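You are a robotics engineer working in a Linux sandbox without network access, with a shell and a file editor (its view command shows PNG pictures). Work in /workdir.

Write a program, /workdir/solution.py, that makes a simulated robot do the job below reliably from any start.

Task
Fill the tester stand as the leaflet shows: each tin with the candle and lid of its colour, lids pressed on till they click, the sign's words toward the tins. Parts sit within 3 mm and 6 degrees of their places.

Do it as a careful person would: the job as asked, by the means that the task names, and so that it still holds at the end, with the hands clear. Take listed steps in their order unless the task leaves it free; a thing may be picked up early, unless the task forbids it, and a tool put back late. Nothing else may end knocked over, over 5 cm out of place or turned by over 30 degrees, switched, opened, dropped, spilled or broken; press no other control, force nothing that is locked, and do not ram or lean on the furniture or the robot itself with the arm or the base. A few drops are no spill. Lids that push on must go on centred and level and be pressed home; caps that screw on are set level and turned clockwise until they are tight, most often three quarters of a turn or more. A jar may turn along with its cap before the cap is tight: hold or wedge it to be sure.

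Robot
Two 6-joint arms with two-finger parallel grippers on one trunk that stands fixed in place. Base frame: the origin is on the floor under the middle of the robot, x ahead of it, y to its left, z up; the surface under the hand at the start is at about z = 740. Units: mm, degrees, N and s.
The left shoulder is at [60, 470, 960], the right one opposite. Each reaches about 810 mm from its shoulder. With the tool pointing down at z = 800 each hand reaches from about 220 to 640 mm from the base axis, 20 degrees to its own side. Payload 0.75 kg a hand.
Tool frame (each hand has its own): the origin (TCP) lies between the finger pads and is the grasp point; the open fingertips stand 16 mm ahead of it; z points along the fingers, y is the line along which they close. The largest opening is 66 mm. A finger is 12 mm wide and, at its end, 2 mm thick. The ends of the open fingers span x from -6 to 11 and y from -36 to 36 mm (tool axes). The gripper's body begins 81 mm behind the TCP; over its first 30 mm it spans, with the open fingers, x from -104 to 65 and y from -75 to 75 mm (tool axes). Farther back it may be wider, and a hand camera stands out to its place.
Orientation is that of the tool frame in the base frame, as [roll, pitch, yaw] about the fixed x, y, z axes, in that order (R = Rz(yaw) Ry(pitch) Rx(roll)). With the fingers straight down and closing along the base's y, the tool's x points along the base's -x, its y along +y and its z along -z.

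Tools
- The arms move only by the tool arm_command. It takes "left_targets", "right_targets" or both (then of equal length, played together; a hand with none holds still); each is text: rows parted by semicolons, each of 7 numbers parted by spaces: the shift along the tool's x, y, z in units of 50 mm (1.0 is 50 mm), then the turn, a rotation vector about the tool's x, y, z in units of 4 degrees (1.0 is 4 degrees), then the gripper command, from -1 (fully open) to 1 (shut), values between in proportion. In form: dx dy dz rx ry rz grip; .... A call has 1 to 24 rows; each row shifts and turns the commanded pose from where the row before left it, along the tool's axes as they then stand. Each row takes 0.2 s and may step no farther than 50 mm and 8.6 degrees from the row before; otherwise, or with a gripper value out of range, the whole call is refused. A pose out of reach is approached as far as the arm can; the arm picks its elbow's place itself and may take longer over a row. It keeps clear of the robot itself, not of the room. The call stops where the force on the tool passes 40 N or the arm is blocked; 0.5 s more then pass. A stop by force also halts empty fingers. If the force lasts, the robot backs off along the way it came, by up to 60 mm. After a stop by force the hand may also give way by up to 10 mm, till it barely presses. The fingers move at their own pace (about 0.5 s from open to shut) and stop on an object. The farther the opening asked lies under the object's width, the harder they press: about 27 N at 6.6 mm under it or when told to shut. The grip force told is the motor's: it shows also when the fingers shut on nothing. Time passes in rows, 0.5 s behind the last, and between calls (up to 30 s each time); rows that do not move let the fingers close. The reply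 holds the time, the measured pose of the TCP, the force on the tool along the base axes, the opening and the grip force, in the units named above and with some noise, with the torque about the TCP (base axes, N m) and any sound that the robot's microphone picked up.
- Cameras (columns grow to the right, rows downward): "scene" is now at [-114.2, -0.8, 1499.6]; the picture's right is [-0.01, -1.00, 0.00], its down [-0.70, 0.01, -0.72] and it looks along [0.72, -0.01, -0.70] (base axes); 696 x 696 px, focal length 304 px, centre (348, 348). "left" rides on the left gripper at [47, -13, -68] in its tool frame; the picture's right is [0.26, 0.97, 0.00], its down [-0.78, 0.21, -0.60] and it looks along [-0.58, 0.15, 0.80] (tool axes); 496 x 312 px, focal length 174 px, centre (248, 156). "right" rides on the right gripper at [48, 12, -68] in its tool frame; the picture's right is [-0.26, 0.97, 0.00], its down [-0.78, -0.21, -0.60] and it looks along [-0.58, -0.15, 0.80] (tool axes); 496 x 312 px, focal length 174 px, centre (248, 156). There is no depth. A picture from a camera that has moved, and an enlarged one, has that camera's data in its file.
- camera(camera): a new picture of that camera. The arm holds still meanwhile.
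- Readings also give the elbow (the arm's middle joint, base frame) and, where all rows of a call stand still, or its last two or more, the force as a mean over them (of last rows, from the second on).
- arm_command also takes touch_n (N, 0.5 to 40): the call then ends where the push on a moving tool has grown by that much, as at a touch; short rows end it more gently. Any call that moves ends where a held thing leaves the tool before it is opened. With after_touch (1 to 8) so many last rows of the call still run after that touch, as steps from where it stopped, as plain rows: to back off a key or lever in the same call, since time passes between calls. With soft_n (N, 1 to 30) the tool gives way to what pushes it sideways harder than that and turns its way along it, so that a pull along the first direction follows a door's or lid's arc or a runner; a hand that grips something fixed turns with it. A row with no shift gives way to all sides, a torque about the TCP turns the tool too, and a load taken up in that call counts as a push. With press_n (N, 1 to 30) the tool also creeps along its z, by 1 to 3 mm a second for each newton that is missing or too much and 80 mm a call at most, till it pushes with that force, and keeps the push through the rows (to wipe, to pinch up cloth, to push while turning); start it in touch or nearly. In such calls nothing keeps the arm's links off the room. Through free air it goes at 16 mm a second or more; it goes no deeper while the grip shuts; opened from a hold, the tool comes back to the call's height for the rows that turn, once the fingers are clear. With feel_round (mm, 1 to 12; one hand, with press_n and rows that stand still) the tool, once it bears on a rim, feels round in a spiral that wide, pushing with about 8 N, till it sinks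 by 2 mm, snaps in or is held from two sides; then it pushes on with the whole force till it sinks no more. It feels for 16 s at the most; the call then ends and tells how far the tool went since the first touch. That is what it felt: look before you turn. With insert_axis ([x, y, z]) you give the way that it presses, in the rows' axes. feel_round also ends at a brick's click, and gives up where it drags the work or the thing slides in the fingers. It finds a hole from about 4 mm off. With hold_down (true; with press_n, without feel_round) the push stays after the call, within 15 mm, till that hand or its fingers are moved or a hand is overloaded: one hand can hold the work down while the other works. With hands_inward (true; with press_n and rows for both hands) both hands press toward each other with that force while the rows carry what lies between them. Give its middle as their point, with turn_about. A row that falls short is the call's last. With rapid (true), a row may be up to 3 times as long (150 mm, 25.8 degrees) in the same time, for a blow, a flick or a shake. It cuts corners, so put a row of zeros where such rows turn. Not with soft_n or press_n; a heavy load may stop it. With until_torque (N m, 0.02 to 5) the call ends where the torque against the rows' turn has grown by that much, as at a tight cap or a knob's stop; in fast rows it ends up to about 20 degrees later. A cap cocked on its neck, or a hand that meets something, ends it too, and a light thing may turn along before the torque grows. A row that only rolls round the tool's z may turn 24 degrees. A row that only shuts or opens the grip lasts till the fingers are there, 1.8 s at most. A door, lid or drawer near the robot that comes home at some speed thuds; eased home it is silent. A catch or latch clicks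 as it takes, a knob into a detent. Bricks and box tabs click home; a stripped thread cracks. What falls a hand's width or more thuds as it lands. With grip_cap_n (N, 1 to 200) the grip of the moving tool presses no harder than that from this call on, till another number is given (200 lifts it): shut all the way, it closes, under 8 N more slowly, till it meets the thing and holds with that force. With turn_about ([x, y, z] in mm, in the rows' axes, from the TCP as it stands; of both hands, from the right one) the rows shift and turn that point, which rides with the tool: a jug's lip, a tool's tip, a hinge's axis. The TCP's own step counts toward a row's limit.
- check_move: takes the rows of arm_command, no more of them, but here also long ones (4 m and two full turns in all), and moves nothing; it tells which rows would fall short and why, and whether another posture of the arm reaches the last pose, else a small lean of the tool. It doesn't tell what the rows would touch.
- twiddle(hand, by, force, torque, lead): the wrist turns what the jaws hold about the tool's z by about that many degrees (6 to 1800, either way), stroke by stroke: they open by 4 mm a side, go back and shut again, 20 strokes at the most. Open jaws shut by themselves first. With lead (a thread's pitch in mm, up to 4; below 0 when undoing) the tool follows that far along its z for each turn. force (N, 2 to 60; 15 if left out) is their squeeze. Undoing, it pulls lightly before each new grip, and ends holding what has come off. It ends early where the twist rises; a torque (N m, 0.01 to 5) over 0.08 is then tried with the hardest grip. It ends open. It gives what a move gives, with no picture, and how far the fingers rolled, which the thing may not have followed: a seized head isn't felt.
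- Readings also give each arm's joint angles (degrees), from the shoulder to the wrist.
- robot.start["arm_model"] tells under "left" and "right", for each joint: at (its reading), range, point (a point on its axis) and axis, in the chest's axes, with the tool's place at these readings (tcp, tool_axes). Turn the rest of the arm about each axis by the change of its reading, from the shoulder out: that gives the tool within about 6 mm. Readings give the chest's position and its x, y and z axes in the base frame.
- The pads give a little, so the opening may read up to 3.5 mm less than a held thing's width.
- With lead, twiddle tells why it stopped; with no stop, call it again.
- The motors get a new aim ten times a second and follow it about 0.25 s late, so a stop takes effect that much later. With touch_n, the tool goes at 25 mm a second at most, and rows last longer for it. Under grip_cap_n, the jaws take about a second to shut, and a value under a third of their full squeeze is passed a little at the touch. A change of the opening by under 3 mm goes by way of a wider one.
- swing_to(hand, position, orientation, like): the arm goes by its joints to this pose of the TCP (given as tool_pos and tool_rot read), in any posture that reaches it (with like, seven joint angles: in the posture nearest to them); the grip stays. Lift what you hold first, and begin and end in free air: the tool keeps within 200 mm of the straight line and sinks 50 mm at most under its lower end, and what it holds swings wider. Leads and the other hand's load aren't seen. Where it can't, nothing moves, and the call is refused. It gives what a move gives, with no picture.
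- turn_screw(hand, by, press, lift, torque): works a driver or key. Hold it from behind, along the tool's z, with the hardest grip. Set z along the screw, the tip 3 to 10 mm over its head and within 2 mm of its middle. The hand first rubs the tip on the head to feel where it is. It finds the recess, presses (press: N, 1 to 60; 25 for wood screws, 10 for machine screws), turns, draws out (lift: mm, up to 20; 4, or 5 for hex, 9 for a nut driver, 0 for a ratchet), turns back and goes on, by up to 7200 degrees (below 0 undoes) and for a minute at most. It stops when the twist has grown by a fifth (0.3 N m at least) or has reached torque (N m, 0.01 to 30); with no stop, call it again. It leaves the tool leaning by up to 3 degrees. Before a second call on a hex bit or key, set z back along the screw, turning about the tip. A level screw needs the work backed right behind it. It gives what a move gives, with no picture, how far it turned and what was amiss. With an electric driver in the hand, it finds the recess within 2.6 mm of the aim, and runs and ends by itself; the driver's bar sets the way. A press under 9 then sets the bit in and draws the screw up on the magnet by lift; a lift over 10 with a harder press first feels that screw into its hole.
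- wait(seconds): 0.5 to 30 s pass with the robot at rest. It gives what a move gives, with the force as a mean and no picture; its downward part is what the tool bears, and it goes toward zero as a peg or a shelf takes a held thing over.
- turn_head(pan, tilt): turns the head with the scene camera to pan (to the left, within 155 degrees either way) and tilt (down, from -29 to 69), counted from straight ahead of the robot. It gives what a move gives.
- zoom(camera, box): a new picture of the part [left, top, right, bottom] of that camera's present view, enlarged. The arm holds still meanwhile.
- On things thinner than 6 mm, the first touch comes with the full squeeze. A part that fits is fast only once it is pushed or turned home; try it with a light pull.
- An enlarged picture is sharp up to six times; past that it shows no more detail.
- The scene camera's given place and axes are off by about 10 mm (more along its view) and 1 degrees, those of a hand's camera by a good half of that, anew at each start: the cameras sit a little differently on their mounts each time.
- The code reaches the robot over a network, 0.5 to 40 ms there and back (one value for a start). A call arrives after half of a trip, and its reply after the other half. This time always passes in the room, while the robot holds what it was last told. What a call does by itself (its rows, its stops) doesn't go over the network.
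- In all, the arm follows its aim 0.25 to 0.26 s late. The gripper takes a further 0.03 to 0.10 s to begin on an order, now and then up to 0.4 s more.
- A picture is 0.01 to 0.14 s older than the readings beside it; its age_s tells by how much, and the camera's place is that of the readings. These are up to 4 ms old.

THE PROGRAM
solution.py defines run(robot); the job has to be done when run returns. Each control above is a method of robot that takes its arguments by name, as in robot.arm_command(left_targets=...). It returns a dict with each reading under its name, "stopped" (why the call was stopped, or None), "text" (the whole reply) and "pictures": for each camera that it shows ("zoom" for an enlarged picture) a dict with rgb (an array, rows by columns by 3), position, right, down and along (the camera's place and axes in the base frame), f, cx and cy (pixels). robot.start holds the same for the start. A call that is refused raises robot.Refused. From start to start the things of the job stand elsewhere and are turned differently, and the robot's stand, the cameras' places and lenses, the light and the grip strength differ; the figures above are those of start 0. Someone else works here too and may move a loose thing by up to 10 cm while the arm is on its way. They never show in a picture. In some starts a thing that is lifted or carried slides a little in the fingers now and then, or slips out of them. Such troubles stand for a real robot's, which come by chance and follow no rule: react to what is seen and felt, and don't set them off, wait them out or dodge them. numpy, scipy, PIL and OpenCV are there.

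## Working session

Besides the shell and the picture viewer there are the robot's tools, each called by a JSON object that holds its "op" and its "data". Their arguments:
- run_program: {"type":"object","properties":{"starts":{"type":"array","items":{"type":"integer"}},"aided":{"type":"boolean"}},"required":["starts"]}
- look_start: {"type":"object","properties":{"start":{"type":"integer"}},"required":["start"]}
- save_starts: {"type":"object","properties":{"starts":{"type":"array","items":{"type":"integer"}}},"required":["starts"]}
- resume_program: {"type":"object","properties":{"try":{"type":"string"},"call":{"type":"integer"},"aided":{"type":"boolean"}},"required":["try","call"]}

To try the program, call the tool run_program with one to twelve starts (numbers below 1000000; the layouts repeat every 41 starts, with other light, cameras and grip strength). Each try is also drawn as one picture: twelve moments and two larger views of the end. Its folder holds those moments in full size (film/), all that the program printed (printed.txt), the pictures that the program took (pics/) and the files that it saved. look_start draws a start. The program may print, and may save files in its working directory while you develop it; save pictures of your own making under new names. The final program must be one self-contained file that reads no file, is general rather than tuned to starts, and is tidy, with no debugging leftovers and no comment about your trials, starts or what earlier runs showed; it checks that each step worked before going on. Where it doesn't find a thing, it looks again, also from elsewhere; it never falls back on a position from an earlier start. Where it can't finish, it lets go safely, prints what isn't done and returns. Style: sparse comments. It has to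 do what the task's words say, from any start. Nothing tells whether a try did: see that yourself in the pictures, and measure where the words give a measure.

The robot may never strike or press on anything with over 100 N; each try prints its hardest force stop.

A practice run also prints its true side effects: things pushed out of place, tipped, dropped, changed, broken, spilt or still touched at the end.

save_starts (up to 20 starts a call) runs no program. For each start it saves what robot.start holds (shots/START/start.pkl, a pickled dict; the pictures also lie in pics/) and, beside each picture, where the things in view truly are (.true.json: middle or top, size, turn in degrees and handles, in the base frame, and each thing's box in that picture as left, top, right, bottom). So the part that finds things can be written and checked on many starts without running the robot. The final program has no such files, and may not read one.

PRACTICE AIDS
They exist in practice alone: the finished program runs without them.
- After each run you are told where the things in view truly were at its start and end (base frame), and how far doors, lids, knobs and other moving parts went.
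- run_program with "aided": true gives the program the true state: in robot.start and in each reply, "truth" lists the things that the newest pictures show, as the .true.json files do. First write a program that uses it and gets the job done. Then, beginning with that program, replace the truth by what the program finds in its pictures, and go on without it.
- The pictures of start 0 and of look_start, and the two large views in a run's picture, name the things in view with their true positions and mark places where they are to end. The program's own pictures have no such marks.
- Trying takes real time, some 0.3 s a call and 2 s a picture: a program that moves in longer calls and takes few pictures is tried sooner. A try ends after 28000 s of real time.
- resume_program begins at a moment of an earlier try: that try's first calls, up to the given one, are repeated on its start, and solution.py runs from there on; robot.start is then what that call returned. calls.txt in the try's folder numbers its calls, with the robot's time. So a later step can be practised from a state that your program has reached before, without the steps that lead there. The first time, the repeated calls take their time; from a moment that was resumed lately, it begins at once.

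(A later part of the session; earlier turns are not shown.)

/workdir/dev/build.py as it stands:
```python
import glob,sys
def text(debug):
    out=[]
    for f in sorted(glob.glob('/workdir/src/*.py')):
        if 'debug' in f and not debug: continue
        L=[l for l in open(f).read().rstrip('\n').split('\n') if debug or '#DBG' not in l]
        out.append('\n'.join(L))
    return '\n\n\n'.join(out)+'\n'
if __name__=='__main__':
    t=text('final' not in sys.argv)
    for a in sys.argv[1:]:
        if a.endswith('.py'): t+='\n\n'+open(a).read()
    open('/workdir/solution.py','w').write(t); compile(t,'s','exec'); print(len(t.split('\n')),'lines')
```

{"op": "run_program", "data": {"starts": [88,123,124,127,130,134,139,146]}}

```text
start 88: the program ran to its end; ended at 381 s after 322 calls; force stops 0; side effects: none; picture: runs/044_start88/film.png
truly, at the start (base frame, mm): tester stand middle [560.0, 1.0, 761.0], turned -139.0 degrees; pink tester tin middle [420.0, 257.0, 767.0], turned -179.0 degrees; pink tester candle middle [340.0, 55.0, 755.0], turned 45.0 degrees; purple tester tin middle [358.0, 145.0, 762.0], turned -138.0 degrees; purple tester candle middle [589.0, 265.0, 764.0], turned 61.0 degrees; green tester tin middle [617.0, 354.0, 758.0], turned 103.0 degrees; green tester candle middle [593.0, 168.0, 764.0], turned -102.0 degrees; scent sign middle [465.0, -188.0, 786.0], turned -90.0 degrees; pink tester lid middle [382.0, -63.0, 755.0], turned -158.0 degrees; purple tester lid middle [390.0, -184.0, 755.0], turned 82.0 degrees; green tester lid middle [514.0, -276.0, 755.0], turned -117.0 degrees; grey kit board middle [515.0, -20.0, 752.0], turned -90.0 degrees
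truly, at the end (base frame, mm): tester stand middle [561.0, 3.0, 761.0], turned -139.0 degrees; pink tester tin middle [603.0, 59.0, 779.0], turned 79.0 degrees; purple tester tin middle [551.0, 15.0, 779.0], turned 165.0 degrees; purple tester candle middle [552.0, 14.0, 779.0], turned 14.0 degrees; green tester tin middle [501.0, -31.0, 779.0], turned 45.0 degrees; green tester candle middle [501.0, -30.0, 779.0], turned -130.0 degrees; scent sign middle [584.0, -24.0, 794.0], turned -138.0 degrees; pink tester lid middle [603.0, 59.0, 793.0], turned -79.0 degrees; purple tester lid middle [551.0, 15.0, 793.0], turned -178.0 degrees; green tester lid middle [501.0, -31.0, 793.0], turned -131.0 degrees; brown shipping carton left bottom flap middle [390.0, -710.0, 749.0], turned to 0.0 degrees (shut 90.0, open 0.0); brown shipping carton front bottom flap middle [386.0, -745.0, 742.0], turned to 0.0 degrees (shut 90.0, open 0.0); brown shipping carton left wall middle [480.0, -710.0, 749.0], turned to 2.0 degrees (shut 90.0, open 0.0); purple t-shirt middle [565.0, 652.0, 773.0], its own corners (two of the hem, then the upper outer ends) [[539.0, 608.0, 775.0], [530.0, 631.0, 741.0], [572.0, 692.0, 741.0], [590.0, 535.0, 751.0]], the middle of its top edge [628.0, 645.0, 742.0], 18% lying open; brown shipping carton left top flap middle [570.0, -710.0, 749.0], turned to 0.0 degrees (shut 90.0, open 0.0); brown shipping carton front top flap middle [574.0, -745.0, 742.0], turned to 0.0 degrees (shut 90.0, open 0.0)
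truly, parts that move: brown shipping carton left bottom flap turns from 90 (shut) to 0 (open) degrees: 0 at the start, 0 to 0 on the way, 0 at the end; brown shipping carton front bottom flap turns from 90 (shut) to 0 (open) degrees: 0 at the start, 0 to 0 on the way, 0 at the end; brown shipping carton left wall turns from 90 (shut) to 0 (open) degrees: 2 at the start, 2 to 2 on the way, 2 at the end; brown shipping carton left top flap turns from 90 (shut) to 0 (open) degrees: 0 at the start, 0 to 0 on the way, 0 at the end; brown shipping carton front top flap turns from 90 (shut) to 0 (open) degrees: 0 at the start, 0 to 0 on the way, 0 at the end

start 123: the program ran to its end; ended at 411 s after 366 calls; force stops 0; side effects: none; picture: runs/044_start123/film.png
truly, at the start (base frame, mm): tester stand middle [540.0, -70.0, 761.0], turned -90.0 degrees; pink tester tin middle [573.0, 108.0, 767.0], turned 111.0 degrees; pink tester candle middle [408.0, 17.0, 764.0], turned -32.0 degrees; purple tester tin middle [362.0, -82.0, 763.0], turned -15.0 degrees; purple tester candle middle [550.0, 195.0, 764.0], turned -101.0 degrees; green tester tin middle [446.0, 189.0, 767.0], turned 72.0 degrees; green tester candle middle [444.0, -95.0, 764.0], turned 9.0 degrees; scent sign middle [465.0, -238.0, 786.0], turned -90.0 degrees; pink tester lid middle [388.0, -218.0, 755.0], turned 96.0 degrees; purple tester lid middle [643.0, -244.0, 755.0], turned 69.0 degrees; green tester lid middle [623.0, -404.0, 751.0], turned 121.0 degrees; grey kit board middle [515.0, -70.0, 752.0], turned -90.0 degrees
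truly, at the end (base frame, mm): tester stand middle [540.0, -70.0, 761.0], turned -90.0 degrees; pink tester tin middle [527.0, -1.0, 779.0], turned 100.0 degrees; pink tester candle middle [527.0, -2.0, 779.0], turned -17.0 degrees; purple tester tin middle [526.0, -70.0, 779.0], turned -86.0 degrees; purple tester candle middle [526.0, -70.0, 779.0], turned -137.0 degrees; green tester tin middle [527.0, -137.0, 779.0], turned 20.0 degrees; green tester candle middle [527.0, -137.0, 779.0], turned 0.0 degrees; scent sign middle [576.0, -69.0, 794.0], turned -90.0 degrees; pink tester lid middle [527.0, -1.0, 793.0], turned -173.0 degrees; purple tester lid middle [526.0, -70.0, 793.0], turned 89.0 degrees; green tester lid middle [527.0, -137.0, 793.0], turned -175.0 degrees; brown shipping carton left bottom flap middle [390.0, -760.0, 749.0], turned to 0.0 degrees (shut 90.0, open 0.0); brown shipping carton front bottom flap middle [386.0, -795.0, 742.0], turned to 0.0 degrees (shut 90.0, open 0.0); brown shipping carton left wall middle [480.0, -760.0, 749.0], turned to 2.0 degrees (shut 90.0, open 0.0); purple t-shirt middle [565.0, 602.0, 773.0], its own corners (two of the hem, then the upper outer ends) [[539.0, 558.0, 775.0], [530.0, 581.0, 741.0], [572.0, 642.0, 741.0], [589.0, 485.0, 751.0]], the middle of its top edge [628.0, 596.0, 742.0], 18% lying open; brown shipping carton middle [480.0, -795.0, 742.0], turned -90.0 degrees
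truly, parts that move: brown shipping carton left bottom flap turns from 90 (shut) to 0 (open) degrees: 0 at the start, 0 to 0 on the way, 0 at the end; brown shipping carton front bottom flap turns from 90 (shut) to 0 (open) degrees: 0 at the start, 0 to 0 on the way, 0 at the end; brown shipping carton left wall turns from 90 (shut) to 0 (open) degrees: 2 at the start, 2 to 2 on the way, 2 at the end; brown shipping carton left top flap turns from 90 (shut) to 0 (open) degrees: 0 at the start, 0 to 0 on the way, 0 at the end

start 124: the program ran to its end; ended at 449 s after 380 calls; force stops 0; side effects: none; picture: runs/044_start124/film.png
truly, at the start (base frame, mm): tester stand middle [507.0, -61.0, 761.0], turned 10.0 degrees; pink tester tin middle [550.0, 70.0, 767.0], turned 32.0 degrees; pink tester candle middle [312.0, 31.0, 761.0], turned 73.0 degrees; purple tester tin middle [395.0, 257.0, 767.0], turned 58.0 degrees; purple tester candle middle [640.0, 264.0, 755.0], turned 15.0 degrees; green tester tin middle [485.0, 278.0, 767.0], turned 155.0 degrees; green tester candle middle [310.0, 133.0, 760.0], turned -61.0 degrees; scent sign middle [403.0, -192.0, 786.0], turned -91.0 degrees; pink tester lid middle [356.0, -246.0, 755.0], turned 83.0 degrees; purple tester lid middle [387.0, -323.0, 755.0], turned -94.0 degrees; green tester lid middle [473.0, -306.0, 755.0], turned -156.0 degrees; grey kit board middle [456.0, -25.0, 752.0], turned -91.0 degrees; tester stand leaflet middle [778.0, -55.0, 873.0], turned -96.0 degrees
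truly, at the end (base frame, mm): tester stand middle [507.0, -61.0, 761.0], turned 10.0 degrees; pink tester tin middle [443.0, -86.0, 779.0], turned 41.0 degrees; purple tester tin middle [509.0, -74.0, 779.0], turned 139.0 degrees; purple tester candle middle [509.0, -75.0, 779.0], turned -32.0 degrees; green tester tin middle [576.0, -62.0, 779.0], turned 88.0 degrees; scent sign middle [501.0, -27.0, 794.0], turned 11.0 degrees; pink tester lid middle [443.0, -86.0, 793.0], turned 139.0 degrees; purple tester lid middle [509.0, -74.0, 793.0], turned -150.0 degrees; green tester lid middle [576.0, -62.0, 793.0], turned 163.0 degrees; brown shipping carton left bottom flap middle [340.0, -710.0, 749.0], turned to 0.0 degrees (shut 90.0, open 0.0); brown shipping carton front bottom flap middle [336.0, -745.0, 742.0], turned to 0.0 degrees (shut 90.0, open 0.0); brown shipping carton left wall middle [430.0, -710.0, 749.0], turned to 2.0 degrees (shut 90.0, open 0.0); purple t-shirt middle [515.0, 652.0, 773.0], its own corners (two of the hem, then the upper outer ends) [[489.0, 608.0, 775.0], [480.0, 631.0, 741.0], [522.0, 692.0, 741.0], [539.0, 535.0, 751.0]], the middle of its top edge [578.0, 646.0, 742.0], 18% lying open; brown shipping carton middle [430.0, -745.0, 742.0], turned -90.0 degrees; brown shipping carton left top flap middle [520.0, -710.0, 749.0], turned to 0.0 degrees (shut 90.0, open 0.0); brown shipping carton front top flap middle [524.0, -745.0, 742.0], turned to 0.0 degrees (shut 90.0, open 0.0)
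truly, parts that move: brown shipping carton left bottom flap turns from 90 (shut) to 0 (open) degrees: 0 at the start, 0 to 0 on the way, 0 at the end; brown shipping carton front bottom flap turns from 90 (shut) to 0 (open) degrees: 0 at the start, 0 to 0 on the way, 0 at the end; brown shipping carton left wall turns from 90 (shut) to 0 (open) degrees: 2 at the start, 2 to 2 on the way, 2 at the end; brown shipping carton left top flap turns from 90 (shut) to 0 (open) degrees: 0 at the start, 0 to 0 on the way, 0 at the end; brown shipping carton front top flap turns from 90 (shut) to 0 (open) degrees: 0 at the start, 0 to 0 on the way, 0 at the end

start 127: the program ran to its end; ended at 356 s after 325 calls; force stops 0; side effects: none; picture: runs/044_start127/film.png
truly, at the start (base frame, mm): tester stand middle [490.0, 80.0, 761.0], turned -90.0 degrees; pink tester tin middle [484.0, 443.0, 758.0], turned 114.0 degrees; pink tester candle middle [593.0, 172.0, 764.0], turned -60.0 degrees; purple tester tin middle [377.0, 340.0, 767.0], turned -112.0 degrees; purple tester candle middle [605.0, 76.0, 762.0], turned -107.0 degrees; green tester tin middle [343.0, 163.0, 767.0], turned -5.0 degrees; green tester candle middle [591.0, 340.0, 764.0], turned 45.0 degrees; scent sign middle [415.0, -88.0, 786.0], turned -90.0 degrees; pink tester lid middle [293.0, 82.0, 746.0], turned -71.0 degrees; purple tester lid middle [504.0, -171.0, 755.0], turned -82.0 degrees; green tester lid middle [606.0, -211.0, 752.0], turned 39.0 degrees; grey kit board middle [465.0, 80.0, 752.0], turned -90.0 degrees
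truly, at the end (base frame, mm): tester stand middle [490.0, 81.0, 761.0], turned -90.0 degrees; pink tester tin middle [476.0, 148.0, 779.0], turned 82.0 degrees; purple tester tin middle [476.0, 81.0, 779.0], turned 169.0 degrees; green tester tin middle [476.0, 13.0, 779.0], turned -54.0 degrees; scent sign middle [525.0, 80.0, 794.0], turned -90.0 degrees; pink tester lid middle [476.0, 148.0, 793.0], turned -49.0 degrees; purple tester lid middle [476.0, 81.0, 793.0], turned -138.0 degrees; green tester lid middle [476.0, 13.0, 793.0], turned 62.0 degrees; brown shipping carton left bottom flap middle [340.0, -610.0, 749.0], turned to 0.0 degrees (shut 90.0, open 0.0); brown shipping carton front bottom flap middle [336.0, -645.0, 742.0], turned to 0.0 degrees (shut 90.0, open 0.0); brown shipping carton left wall middle [430.0, -610.0, 749.0], turned to 2.0 degrees (shut 90.0, open 0.0); brown shipping carton middle [430.0, -645.0, 742.0], turned -90.0 degrees; brown shipping carton back bottom flap middle [336.0, -815.0, 752.0], turned to 0.0 degrees (shut 90.0, open 0.0); brown shipping carton left top flap middle [520.0, -610.0, 749.0], turned to 0.0 degrees (shut 90.0, open 0.0); brown shipping carton front top flap middle [524.0, -645.0, 742.0], turned to 0.0 degrees (shut 90.0, open 0.0); brown shipping carton back wall middle [430.0, -815.0, 752.0], turned to 178.0 degrees (shut 90.0, open 0.0)
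truly, parts that move: brown shipping carton left bottom flap turns from 90 (shut) to 0 (open) degrees: 0 at the start, 0 to 0 on the way, 0 at the end; brown shipping carton front bottom flap turns from 90 (shut) to 0 (open) degrees: 0 at the start, 0 to 0 on the way, 0 at the end; brown shipping carton left wall turns from 90 (shut) to 0 (open) degrees: 2 at the start, 2 to 2 on the way, 2 at the end; brown shipping carton back bottom flap turns from 90 (shut) to 0 (open) degrees: 0 at the start, 0 to 0 on the way, 0 at the end; brown shipping carton left top flap turns from 90 (shut) to 0 (open) degrees: 0 at the start, 0 to 0 on the way, 0 at the end; brown shipping carton front top flap turns from 90 (shut) to 0 (open) degrees: 0 at the start, 0 to 0 on the way, 0 at the end; brown shipping carton back wall turns from 90 (shut) to 0 (open) degrees: 178 at the start, 178 to 178 on the way, 178 at the end

start 130: the program ran to its end; ended at 361 s after 324 calls; force stops 0; side effects: none; picture: runs/044_start130/film.png
truly, at the start (base frame, mm): tester stand middle [415.0, 4.0, 761.0], turned -22.0 degrees; pink tester tin middle [393.0, 181.0, 767.0], turned 10.0 degrees; pink tester candle middle [315.0, 330.0, 764.0], turned -46.0 degrees; purple tester tin middle [425.0, 284.0, 767.0], turned -90.0 degrees; purple tester candle middle [640.0, 291.0, 755.0], turned 94.0 degrees; green tester tin middle [303.0, 185.0, 767.0], turned 25.0 degrees; green tester candle middle [465.0, 360.0, 760.0], turned -46.0 degrees; scent sign middle [365.0, -138.0, 786.0], turned -90.0 degrees; pink tester lid middle [487.0, -235.0, 755.0], turned 159.0 degrees; purple tester lid middle [495.0, -140.0, 755.0], turned 90.0 degrees; green tester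 lid middle [312.0, -285.0, 754.0], turned 130.0 degrees; grey kit board middle [415.0, 30.0, 752.0], turned -90.0 degrees; tester stand leaflet middle [686.0, -32.0, 873.0], turned -96.0 degrees
truly, at the end (base frame, mm): tester stand middle [416.0, 3.0, 761.0], turned -22.0 degrees; pink tester tin middle [349.0, 16.0, 779.0], turned -6.0 degrees; purple tester tin middle [411.0, -10.0, 779.0], turned -115.0 degrees; green tester tin middle [474.0, -35.0, 779.0], turned -39.0 degrees; scent sign middle [430.0, 36.0, 794.0], turned -22.0 degrees; pink tester lid middle [349.0, 16.0, 793.0], turned 167.0 degrees; purple tester lid middle [411.0, -10.0, 793.0], turned 94.0 degrees; green tester lid middle [474.0, -35.0, 793.0], turned -100.0 degrees; brown shipping carton left bottom flap middle [290.0, -660.0, 749.0], turned to 0.0 degrees (shut 90.0, open 0.0); brown shipping carton left wall middle [380.0, -660.0, 749.0], turned to 2.0 degrees (shut 90.0, open 0.0); brown shipping carton front bottom flap middle [286.0, -695.0, 742.0], turned to 0.0 degrees (shut 90.0, open 0.0); brown shipping carton middle [380.0, -695.0, 742.0], turned -90.0 degrees; purple t-shirt middle [465.0, 702.0, 773.0], its own corners (two of the hem, then the upper outer ends) [[439.0, 658.0, 775.0], [430.0, 681.0, 741.0], [472.0, 742.0, 741.0], [489.0, 585.0, 751.0]], the middle of its top edge [528.0, 696.0, 742.0], 18% lying open; brown shipping carton left top flap middle [470.0, -660.0, 749.0], turned to 0.0 degrees (shut 90.0, open 0.0); brown shipping carton front top flap middle [474.0, -695.0, 742.0], turned to 0.0 degrees (shut 90.0, open 0.0); brown shipping carton back bottom flap middle [287.0, -865.0, 752.0], turned to 0.0 degrees (shut 90.0, open 0.0)
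truly, parts that move: brown shipping carton left bottom flap turns from 90 (shut) to 0 (open) degrees: 0 at the start, 0 to 0 on the way, 0 at the end; brown shipping carton left wall turns from 90 (shut) to 0 (open) degrees: 2 at the start, 2 to 2 on the way, 2 at the end; brown shipping carton front bottom flap turns from 90 (shut) to 0 (open) degrees: 0 at the start, 0 to 0 on the way, 0 at the end; brown shipping carton left top flap turns from 90 (shut) to 0 (open) degrees: 0 at the start, 0 to 0 on the way, 0 at the end; brown shipping carton front top flap turns from 90 (shut) to 0 (open) degrees: 0 at the start, 0 to 0 on the way, 0 at the end; brown shipping carton back bottom flap turns from 90 (shut) to 0 (open) degrees: 0 at the start, 0 to 0 on the way, 0 at the end

start 134: the program ran to its end; ended at 377 s after 321 calls; force stops 0; side effects: none; picture: runs/044_start134/film.png
truly, at the start (base frame, mm): tester stand middle [417.0, -55.0, 760.0], turned -3.0 degrees; pink tester tin middle [602.0, 2.0, 767.0], turned -102.0 degrees; pink tester candle middle [469.0, 263.0, 760.0], turned 57.0 degrees; purple tester tin middle [344.0, 241.0, 758.0], turned 160.0 degrees; purple tester candle middle [531.0, 131.0, 764.0], turned 27.0 degrees; green tester tin middle [640.0, 257.0, 763.0], turned -148.0 degrees; green tester candle middle [344.0, 66.0, 755.0], turned -33.0 degrees; scent sign middle [465.0, -238.0, 786.0], turned -90.0 degrees; pink tester lid middle [504.0, -480.0, 746.0], turned -144.0 degrees; purple tester lid middle [630.0, -221.0, 755.0], turned 72.0 degrees; green tester lid middle [632.0, -127.0, 755.0], turned -2.0 degrees; grey kit board middle [515.0, -70.0, 752.0], turned -90.0 degrees
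truly, at the end (base frame, mm): tester stand middle [418.0, -55.0, 760.0], turned -2.0 degrees; pink tester tin middle [348.0, -67.0, 776.0], turned -84.0 degrees; pink tester candle middle [348.0, -66.0, 777.0], turned -34.0 degrees; purple tester tin middle [417.0, -68.0, 778.0], turned 71.0 degrees; purple tester candle middle [417.0, -69.0, 778.0], turned -5.0 degrees; green tester tin middle [485.0, -71.0, 779.0], turned 139.0 degrees; green tester candle middle [485.0, -71.0, 779.0], turned -55.0 degrees; scent sign middle [418.0, -19.0, 793.0], turned -2.0 degrees; pink tester lid middle [348.0, -67.0, 791.0], turned -62.0 degrees; purple tester lid middle [416.0, -68.0, 792.0], turned 98.0 degrees; green tester lid middle [485.0, -71.0, 793.0], turned -26.0 degrees; brown shipping carton left bottom flap middle [390.0, -760.0, 749.0], turned to 0.0 degrees (shut 90.0, open 0.0); brown shipping carton front bottom flap middle [386.0, -795.0, 742.0], turned to 0.0 degrees (shut 90.0, open 0.0); purple t-shirt middle [565.0, 602.0, 773.0], its own corners (two of the hem, then the upper outer ends) [[539.0, 558.0, 775.0], [530.0, 581.0, 741.0], [572.0, 642.0, 741.0], [590.0, 485.0, 751.0]], the middle of its top edge [628.0, 595.0, 742.0], 18% lying open; brown shipping carton left wall middle [480.0, -760.0, 749.0], turned to 2.0 degrees (shut 90.0, open 0.0); brown shipping carton middle [480.0, -795.0, 742.0], turned -90.0 degrees
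truly, parts that move: brown shipping carton left bottom flap turns from 90 (shut) to 0 (open) degrees: 0 at the start, 0 to 0 on the way, 0 at the end; brown shipping carton front bottom flap turns from 90 (shut) to 0 (open) degrees: 0 at the start, 0 to 0 on the way, 0 at the end; brown shipping carton left wall turns from 90 (shut) to 0 (open) degrees: 2 at the start, 2 to 2 on the way, 2 at the end; brown shipping carton left top flap turns from 90 (shut) to 0 (open) degrees: 0 at the start, 0 to 0 on the way, 0 at the end

start 139: the program ran to its end; ended at 410 s after 342 calls; force stops 0; side effects: none; picture: runs/044_start139/film.png
truly, at the start (base frame, mm): tester stand middle [546.0, 60.0, 761.0], turned -81.0 degrees; pink tester tin middle [567.0, 234.0, 767.0], turned -93.0 degrees; pink tester candle middle [335.0, 131.0, 763.0], turned 95.0 degrees; purple tester tin middle [570.0, 459.0, 758.0], turned 6.0 degrees; purple tester candle middle [415.0, 162.0, 764.0], turned 10.0 degrees; green tester tin middle [408.0, 300.0, 767.0], turned -98.0 degrees; green tester candle middle [428.0, 69.0, 764.0], turned 41.0 degrees; scent sign middle [410.0, -95.0, 786.0], turned -93.0 degrees; pink tester lid middle [481.0, -178.0, 755.0], turned 60.0 degrees; purple tester lid middle [317.0, 40.0, 752.0], turned -99.0 degrees; green tester lid middle [315.0, -118.0, 752.0], turned 61.0 degrees; grey kit board middle [468.0, 70.0, 752.0], turned -93.0 degrees
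truly, at the end (base frame, mm): tester stand middle [545.0, 60.0, 761.0], turned -81.0 degrees; pink tester tin middle [521.0, 125.0, 779.0], turned -110.0 degrees; purple tester tin middle [532.0, 58.0, 779.0], turned -73.0 degrees; green tester tin middle [542.0, -9.0, 779.0], turned 147.0 degrees; scent sign middle [580.0, 66.0, 794.0], turned -81.0 degrees; pink tester lid middle [521.0, 125.0, 793.0], turned 112.0 degrees; purple tester lid middle [532.0, 58.0, 793.0], turned -22.0 degrees; green tester lid middle [542.0, -9.0, 793.0], turned -45.0 degrees; brown shipping carton left bottom flap middle [340.0, -610.0, 749.0], turned to 0.0 degrees (shut 90.0, open 0.0); brown shipping carton front bottom flap middle [336.0, -645.0, 742.0], turned to 0.0 degrees (shut 90.0, open 0.0); brown shipping carton left wall middle [430.0, -610.0, 749.0], turned to 2.0 degrees (shut 90.0, open 0.0); brown shipping carton middle [430.0, -645.0, 742.0], turned -90.0 degrees; brown shipping carton back bottom flap middle [336.0, -815.0, 752.0], turned to 0.0 degrees (shut 90.0, open 0.0); brown shipping carton left top flap middle [520.0, -610.0, 749.0], turned to 0.0 degrees (shut 90.0, open 0.0); purple t-shirt middle [515.0, 752.0, 773.0], its own corners (two of the hem, then the upper outer ends) [[489.0, 708.0, 775.0], [480.0, 731.0, 741.0], [522.0, 792.0, 741.0], [540.0, 635.0, 751.0]], the middle of its top edge [578.0, 745.0, 742.0], 18% lying open; brown shipping carton front top flap middle [524.0, -645.0, 742.0], turned to 0.0 degrees (shut 90.0, open 0.0)
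truly, parts that move: brown shipping carton left bottom flap turns from 90 (shut) to 0 (open) degrees: 0 at the start, 0 to 0 on the way, 0 at the end; brown shipping carton front bottom flap turns from 90 (shut) to 0 (open) degrees: 0 at the start, 0 to 0 on the way, 0 at the end; brown shipping carton left wall turns from 90 (shut) to 0 (open) degrees: 2 at the start, 2 to 2 on the way, 2 at the end; brown shipping carton back bottom flap turns from 90 (shut) to 0 (open) degrees: 0 at the start, 0 to 0 on the way, 0 at the end; brown shipping carton left top flap turns from 90 (shut) to 0 (open) degrees: 0 at the start, 0 to 0 on the way, 0 at the end; brown shipping carton front top flap turns from 90 (shut) to 0 (open) degrees: 0 at the start, 0 to 0 on the way, 0 at the end

start 146: the program ran to its end; ended at 456 s after 365 calls; force stops 0; side effects: none; picture: runs/044_start146/film.png
truly, at the start (base frame, mm): tester stand middle [371.0, -150.0, 758.0], turned -105.0 degrees; pink tester tin middle [610.0, -34.0, 767.0], turned 16.0 degrees; pink tester candle middle [347.0, 272.0, 755.0], turned 125.0 degrees; purple tester tin middle [610.0, 61.0, 767.0], turned -144.0 degrees; purple tester candle middle [407.0, 354.0, 761.0], turned 76.0 degrees; green tester tin middle [609.0, 174.0, 767.0], turned 69.0 degrees; green tester candle middle [724.0, 316.0, 755.0], turned -118.0 degrees; scent sign middle [465.0, -138.0, 786.0], turned -90.0 degrees; pink tester lid middle [579.0, -269.0, 755.0], turned -152.0 degrees; purple tester lid middle [516.0, -131.0, 755.0], turned 178.0 degrees; green tester lid middle [412.0, 30.0, 755.0], turned -69.0 degrees; grey kit board middle [515.0, 30.0, 752.0], turned -90.0 degrees
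truly, at the end (base frame, mm): tester stand middle [368.0, -146.0, 758.0], turned -104.0 degrees; pink tester tin middle [368.0, -76.0, 776.0], turned -68.0 degrees; pink tester candle middle [367.0, -76.0, 776.0], turned 27.0 degrees; purple tester tin middle [352.0, -143.0, 774.0], turned 167.0 degrees; green tester tin middle [337.0, -208.0, 773.0], turned 120.0 degrees; green tester candle middle [336.0, -209.0, 773.0], turned -150.0 degrees; scent sign middle [399.0, -155.0, 795.0], turned -104.0 degrees; pink tester lid middle [367.0, -76.0, 790.0], turned -122.0 degrees; purple tester lid middle [350.0, -143.0, 789.0], turned -133.0 degrees; green tester lid middle [335.0, -208.0, 788.0], turned -10.0 degrees; brown shipping carton left bottom flap middle [390.0, -660.0, 749.0], turned to 0.0 degrees (shut 90.0, open 0.0); brown shipping carton front bottom flap middle [386.0, -695.0, 742.0], turned to 0.0 degrees (shut 90.0, open 0.0); brown shipping carton left wall middle [480.0, -660.0, 749.0], turned to 2.0 degrees (shut 90.0, open 0.0); purple t-shirt middle [565.0, 702.0, 773.0], its own corners (two of the hem, then the upper outer ends) [[539.0, 658.0, 775.0], [530.0, 681.0, 741.0], [572.0, 742.0, 741.0], [590.0, 585.0, 751.0]], the middle of its top edge [628.0, 695.0, 742.0], 18% lying open; brown shipping carton back bottom flap middle [386.0, -865.0, 752.0], turned to 0.0 degrees (shut 90.0, open 0.0); brown shipping carton left top flap middle [570.0, -660.0, 749.0], turned to 0.0 degrees (shut 90.0, open 0.0)
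truly, parts that move: brown shipping carton left bottom flap turns from 90 (shut) to 0 (open) degrees: 0 at the start, 0 to 0 on the way, 0 at the end; brown shipping carton front bottom flap turns from 90 (shut) to 0 (open) degrees: 0 at the start, 0 to 0 on the way, 0 at the end; brown shipping carton left wall turns from 90 (shut) to 0 (open) degrees: 2 at the start, 2 to 2 on the way, 2 at the end; brown shipping carton back bottom flap turns from 90 (shut) to 0 (open) degrees: 0 at the start, 0 to 0 on the way, 0 at the end; brown shipping carton left top flap turns from 90 (shut) to 0 (open) degrees: 0 at the start, 0 to 0 on the way, 0 at the end
```

```bash
cd /workdir/dev; python3 st.py 044; for d in ../runs/044*; do echo $d $(grep -c "snap" $d/out.txt) $(grep '!!' $d/out.txt | grep -v snap | cut -c1-150 | head -5); grep "lowered" $d/out.txt | cut -c1-60 | tr '\n' ';'; echo; done
```

```text
044_start88 321 calls; like [0.64, 0.64, 0.64] | 314 felt 2.7 -0.3 h0.1
044_start123 365 calls; like [0.59, 0.59, 0.59] | 95 relay green tin; 179 relay purple candle
044_start124 379 calls; like [0.0, 0.61, 0.62] | 24 relay green tin; 178 look ['0', '0.0']; 178 relay purple candle; 248 gone green lid 0.0; 248 found green lid 0.87 [ 488. -234. 755.] 0; 377 CHECK sign True [ 3. -0. 0.]
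044_start127 324 calls; like [0.6, 0.6, 0.6] | 
044_start130 323 calls; like [0.52, 0.61, 0.68] | 28 held[1.8 -0.2 4.6 0.2 0.9 -0.1]0.89; 65 felt 1.6 0.2 h-0.1; 114 held[0.5 -0 4.8 -0.5 -1.8 0.1]0.93; 144 look ['0', '0.0']; 213 held[1.3 0 3.3 -0.1 0.2 0.2]0.95; 296 held[4.4 -0.1 2.7 -0.4 0.7 -0.2]0.85; 300 held[3.1 -0 0.1 0 1.5 0.2]0.88
044_start134 320 calls; like [0.4, 0.64, 0.69] | 15 look ['18', '0.13']; 208 held[1.9 0 3 0 2.4 -0.2]0.96
044_start139 341 calls; like [0.57, 0.57, 0.57] | 54 look ['2', '0.29']; 145 held[2.4 -0.1 7.2 0.1 -0.4 -0]0.91; 263 relay pink lid
044_start146 364 calls; like [0.48, 0.48, 0.48] | 36 felt 1.1 0.1 h0.6; 76 CHECK purple tin True [ 1.3 -1.4 0.8]; 88 relay green tin; 200 look ['0', '0.0']; 200 relay green candle; 203 held[5 -0.6 7.8 1 1.9 -0]0.8; 310 held[0.7 0 4.3 0.1 0.6 -0]0.95; 358 felt 1.9 -0.7 h-0.2; 362 inspect sign 0.48
../runs/044_start123 6
[37]   lowered 0.1 ;[77]   lowered -0.2 ;[136]   lowered -0.3 ;[271]   lowered -0.3 snap;[298]   lowered -0.6 snap;[324]   lowered -0.1 snap;[359]   lowered -0.3 ;
../runs/044_start124 6
[69]   lowered -0.8 ;[103]   lowered 0.2 ;[133]   lowered -0.0 ;[279]   lowered 0.3 snap;[310]   lowered -0.3 snap;[337]   lowered -0.3 snap;[373]   lowered 1.6 ;
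../runs/044_start127 6
[40]   lowered -0.8 ;[68]   lowered -0.3 ;[98]   lowered -0.9 ;[227]   lowered -0.5 snap;[256]   lowered -0.0 snap;[283]   lowered -0.2 snap;[318]   lowered 0.4 ;
../runs/044_start130 6 [64] !! {'stopped': 'stopped in row 2 (left hand): it sank and bears again, or is held from two sides; the commanded pose is now the measured one',
[37]   lowered 1.3 ;[65]   lowered -0.1 ;[95]   lowered 0.0 ;[221]   lowered 0.1 snap;[248]   lowered 0.5 snap;[274]   lowered -0.2 snap;[316]   lowered 2.7 ;
../runs/044_start134 6
[37]   lowered 1.7 ;[67]   lowered 0.1 ;[107]   lowered -1.9 ;[218]   lowered 0.6 snap;[251]   lowered -1.8 snap;[279]   lowered -0.4 snap;[314]   lowered 1.5 ;
../runs/044_start139 6
[38]   lowered -0.4 ;[66]   lowered -0.3 ;[94]   lowered -0.9 ;[215]   lowered 0.5 snap;[246]   lowered -0.5 snap;[301]   lowered 0.7 snap;[335]   lowered -0.6 ;
../runs/044_start146 6 [35] !! {'stopped': 'stopped in row 2 (right hand): it sank and bears again, or is held from two sides; the commanded pose is now the measured one', [357] !! {'stopped': 'stopped in row 2 (right hand): it sank and bears again, or is held from two sides; the commanded pose is now the measured one'
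[36]   lowered 0.6 ;[73]   lowered -1.4 ;[129]   lowered -0.5 ;[265]   lowered 1.0 snap;[292]   lowered 0.0 snap;[322]   lowered -0.6 snap;[358]   lowered -0.2 ;
../runs/044_start88 6 [313] !! {'stopped': 'stopped in row 2 (right hand): it sank and bears again, or is held from two sides; the commanded pose is now the measured one'
[39]   lowered 0.2 ;[76]   lowered -0.3 ;[107]   lowered -0.6 ;[221]   lowered 0.4 snap;[253]   lowered -0.4 snap;[281]   lowered -0.5 snap;[314]   lowered 0.1 ;
```

```bash
cd /workdir; rm -rf src_044; cp -r src src_044; cd dev; python3 build.py final; cd ..; python3 -m pyflakes solution.py 2>&1 | head; awk 'length>120' solution.py | wc -l; grep -nE "DBG|note\(|trace_|pickle|open\(|truth|keep\(|start [0-9]|trial" solution.py; grep -c '#' solution.py; grep -n "print(" solution.py; md5sum solution.py
```

```text
1883 lines
python3.13: No module named pyflakes
0
9
1804:            print(f'Setback: {trouble}')
1878:        print(f'Nothing is done: {trouble}')
1882:        print('Not in place:', ', '.join(part.name for part in missing))
fe5cc9881a26661dd0e2255f00e2c29e  solution.py
```

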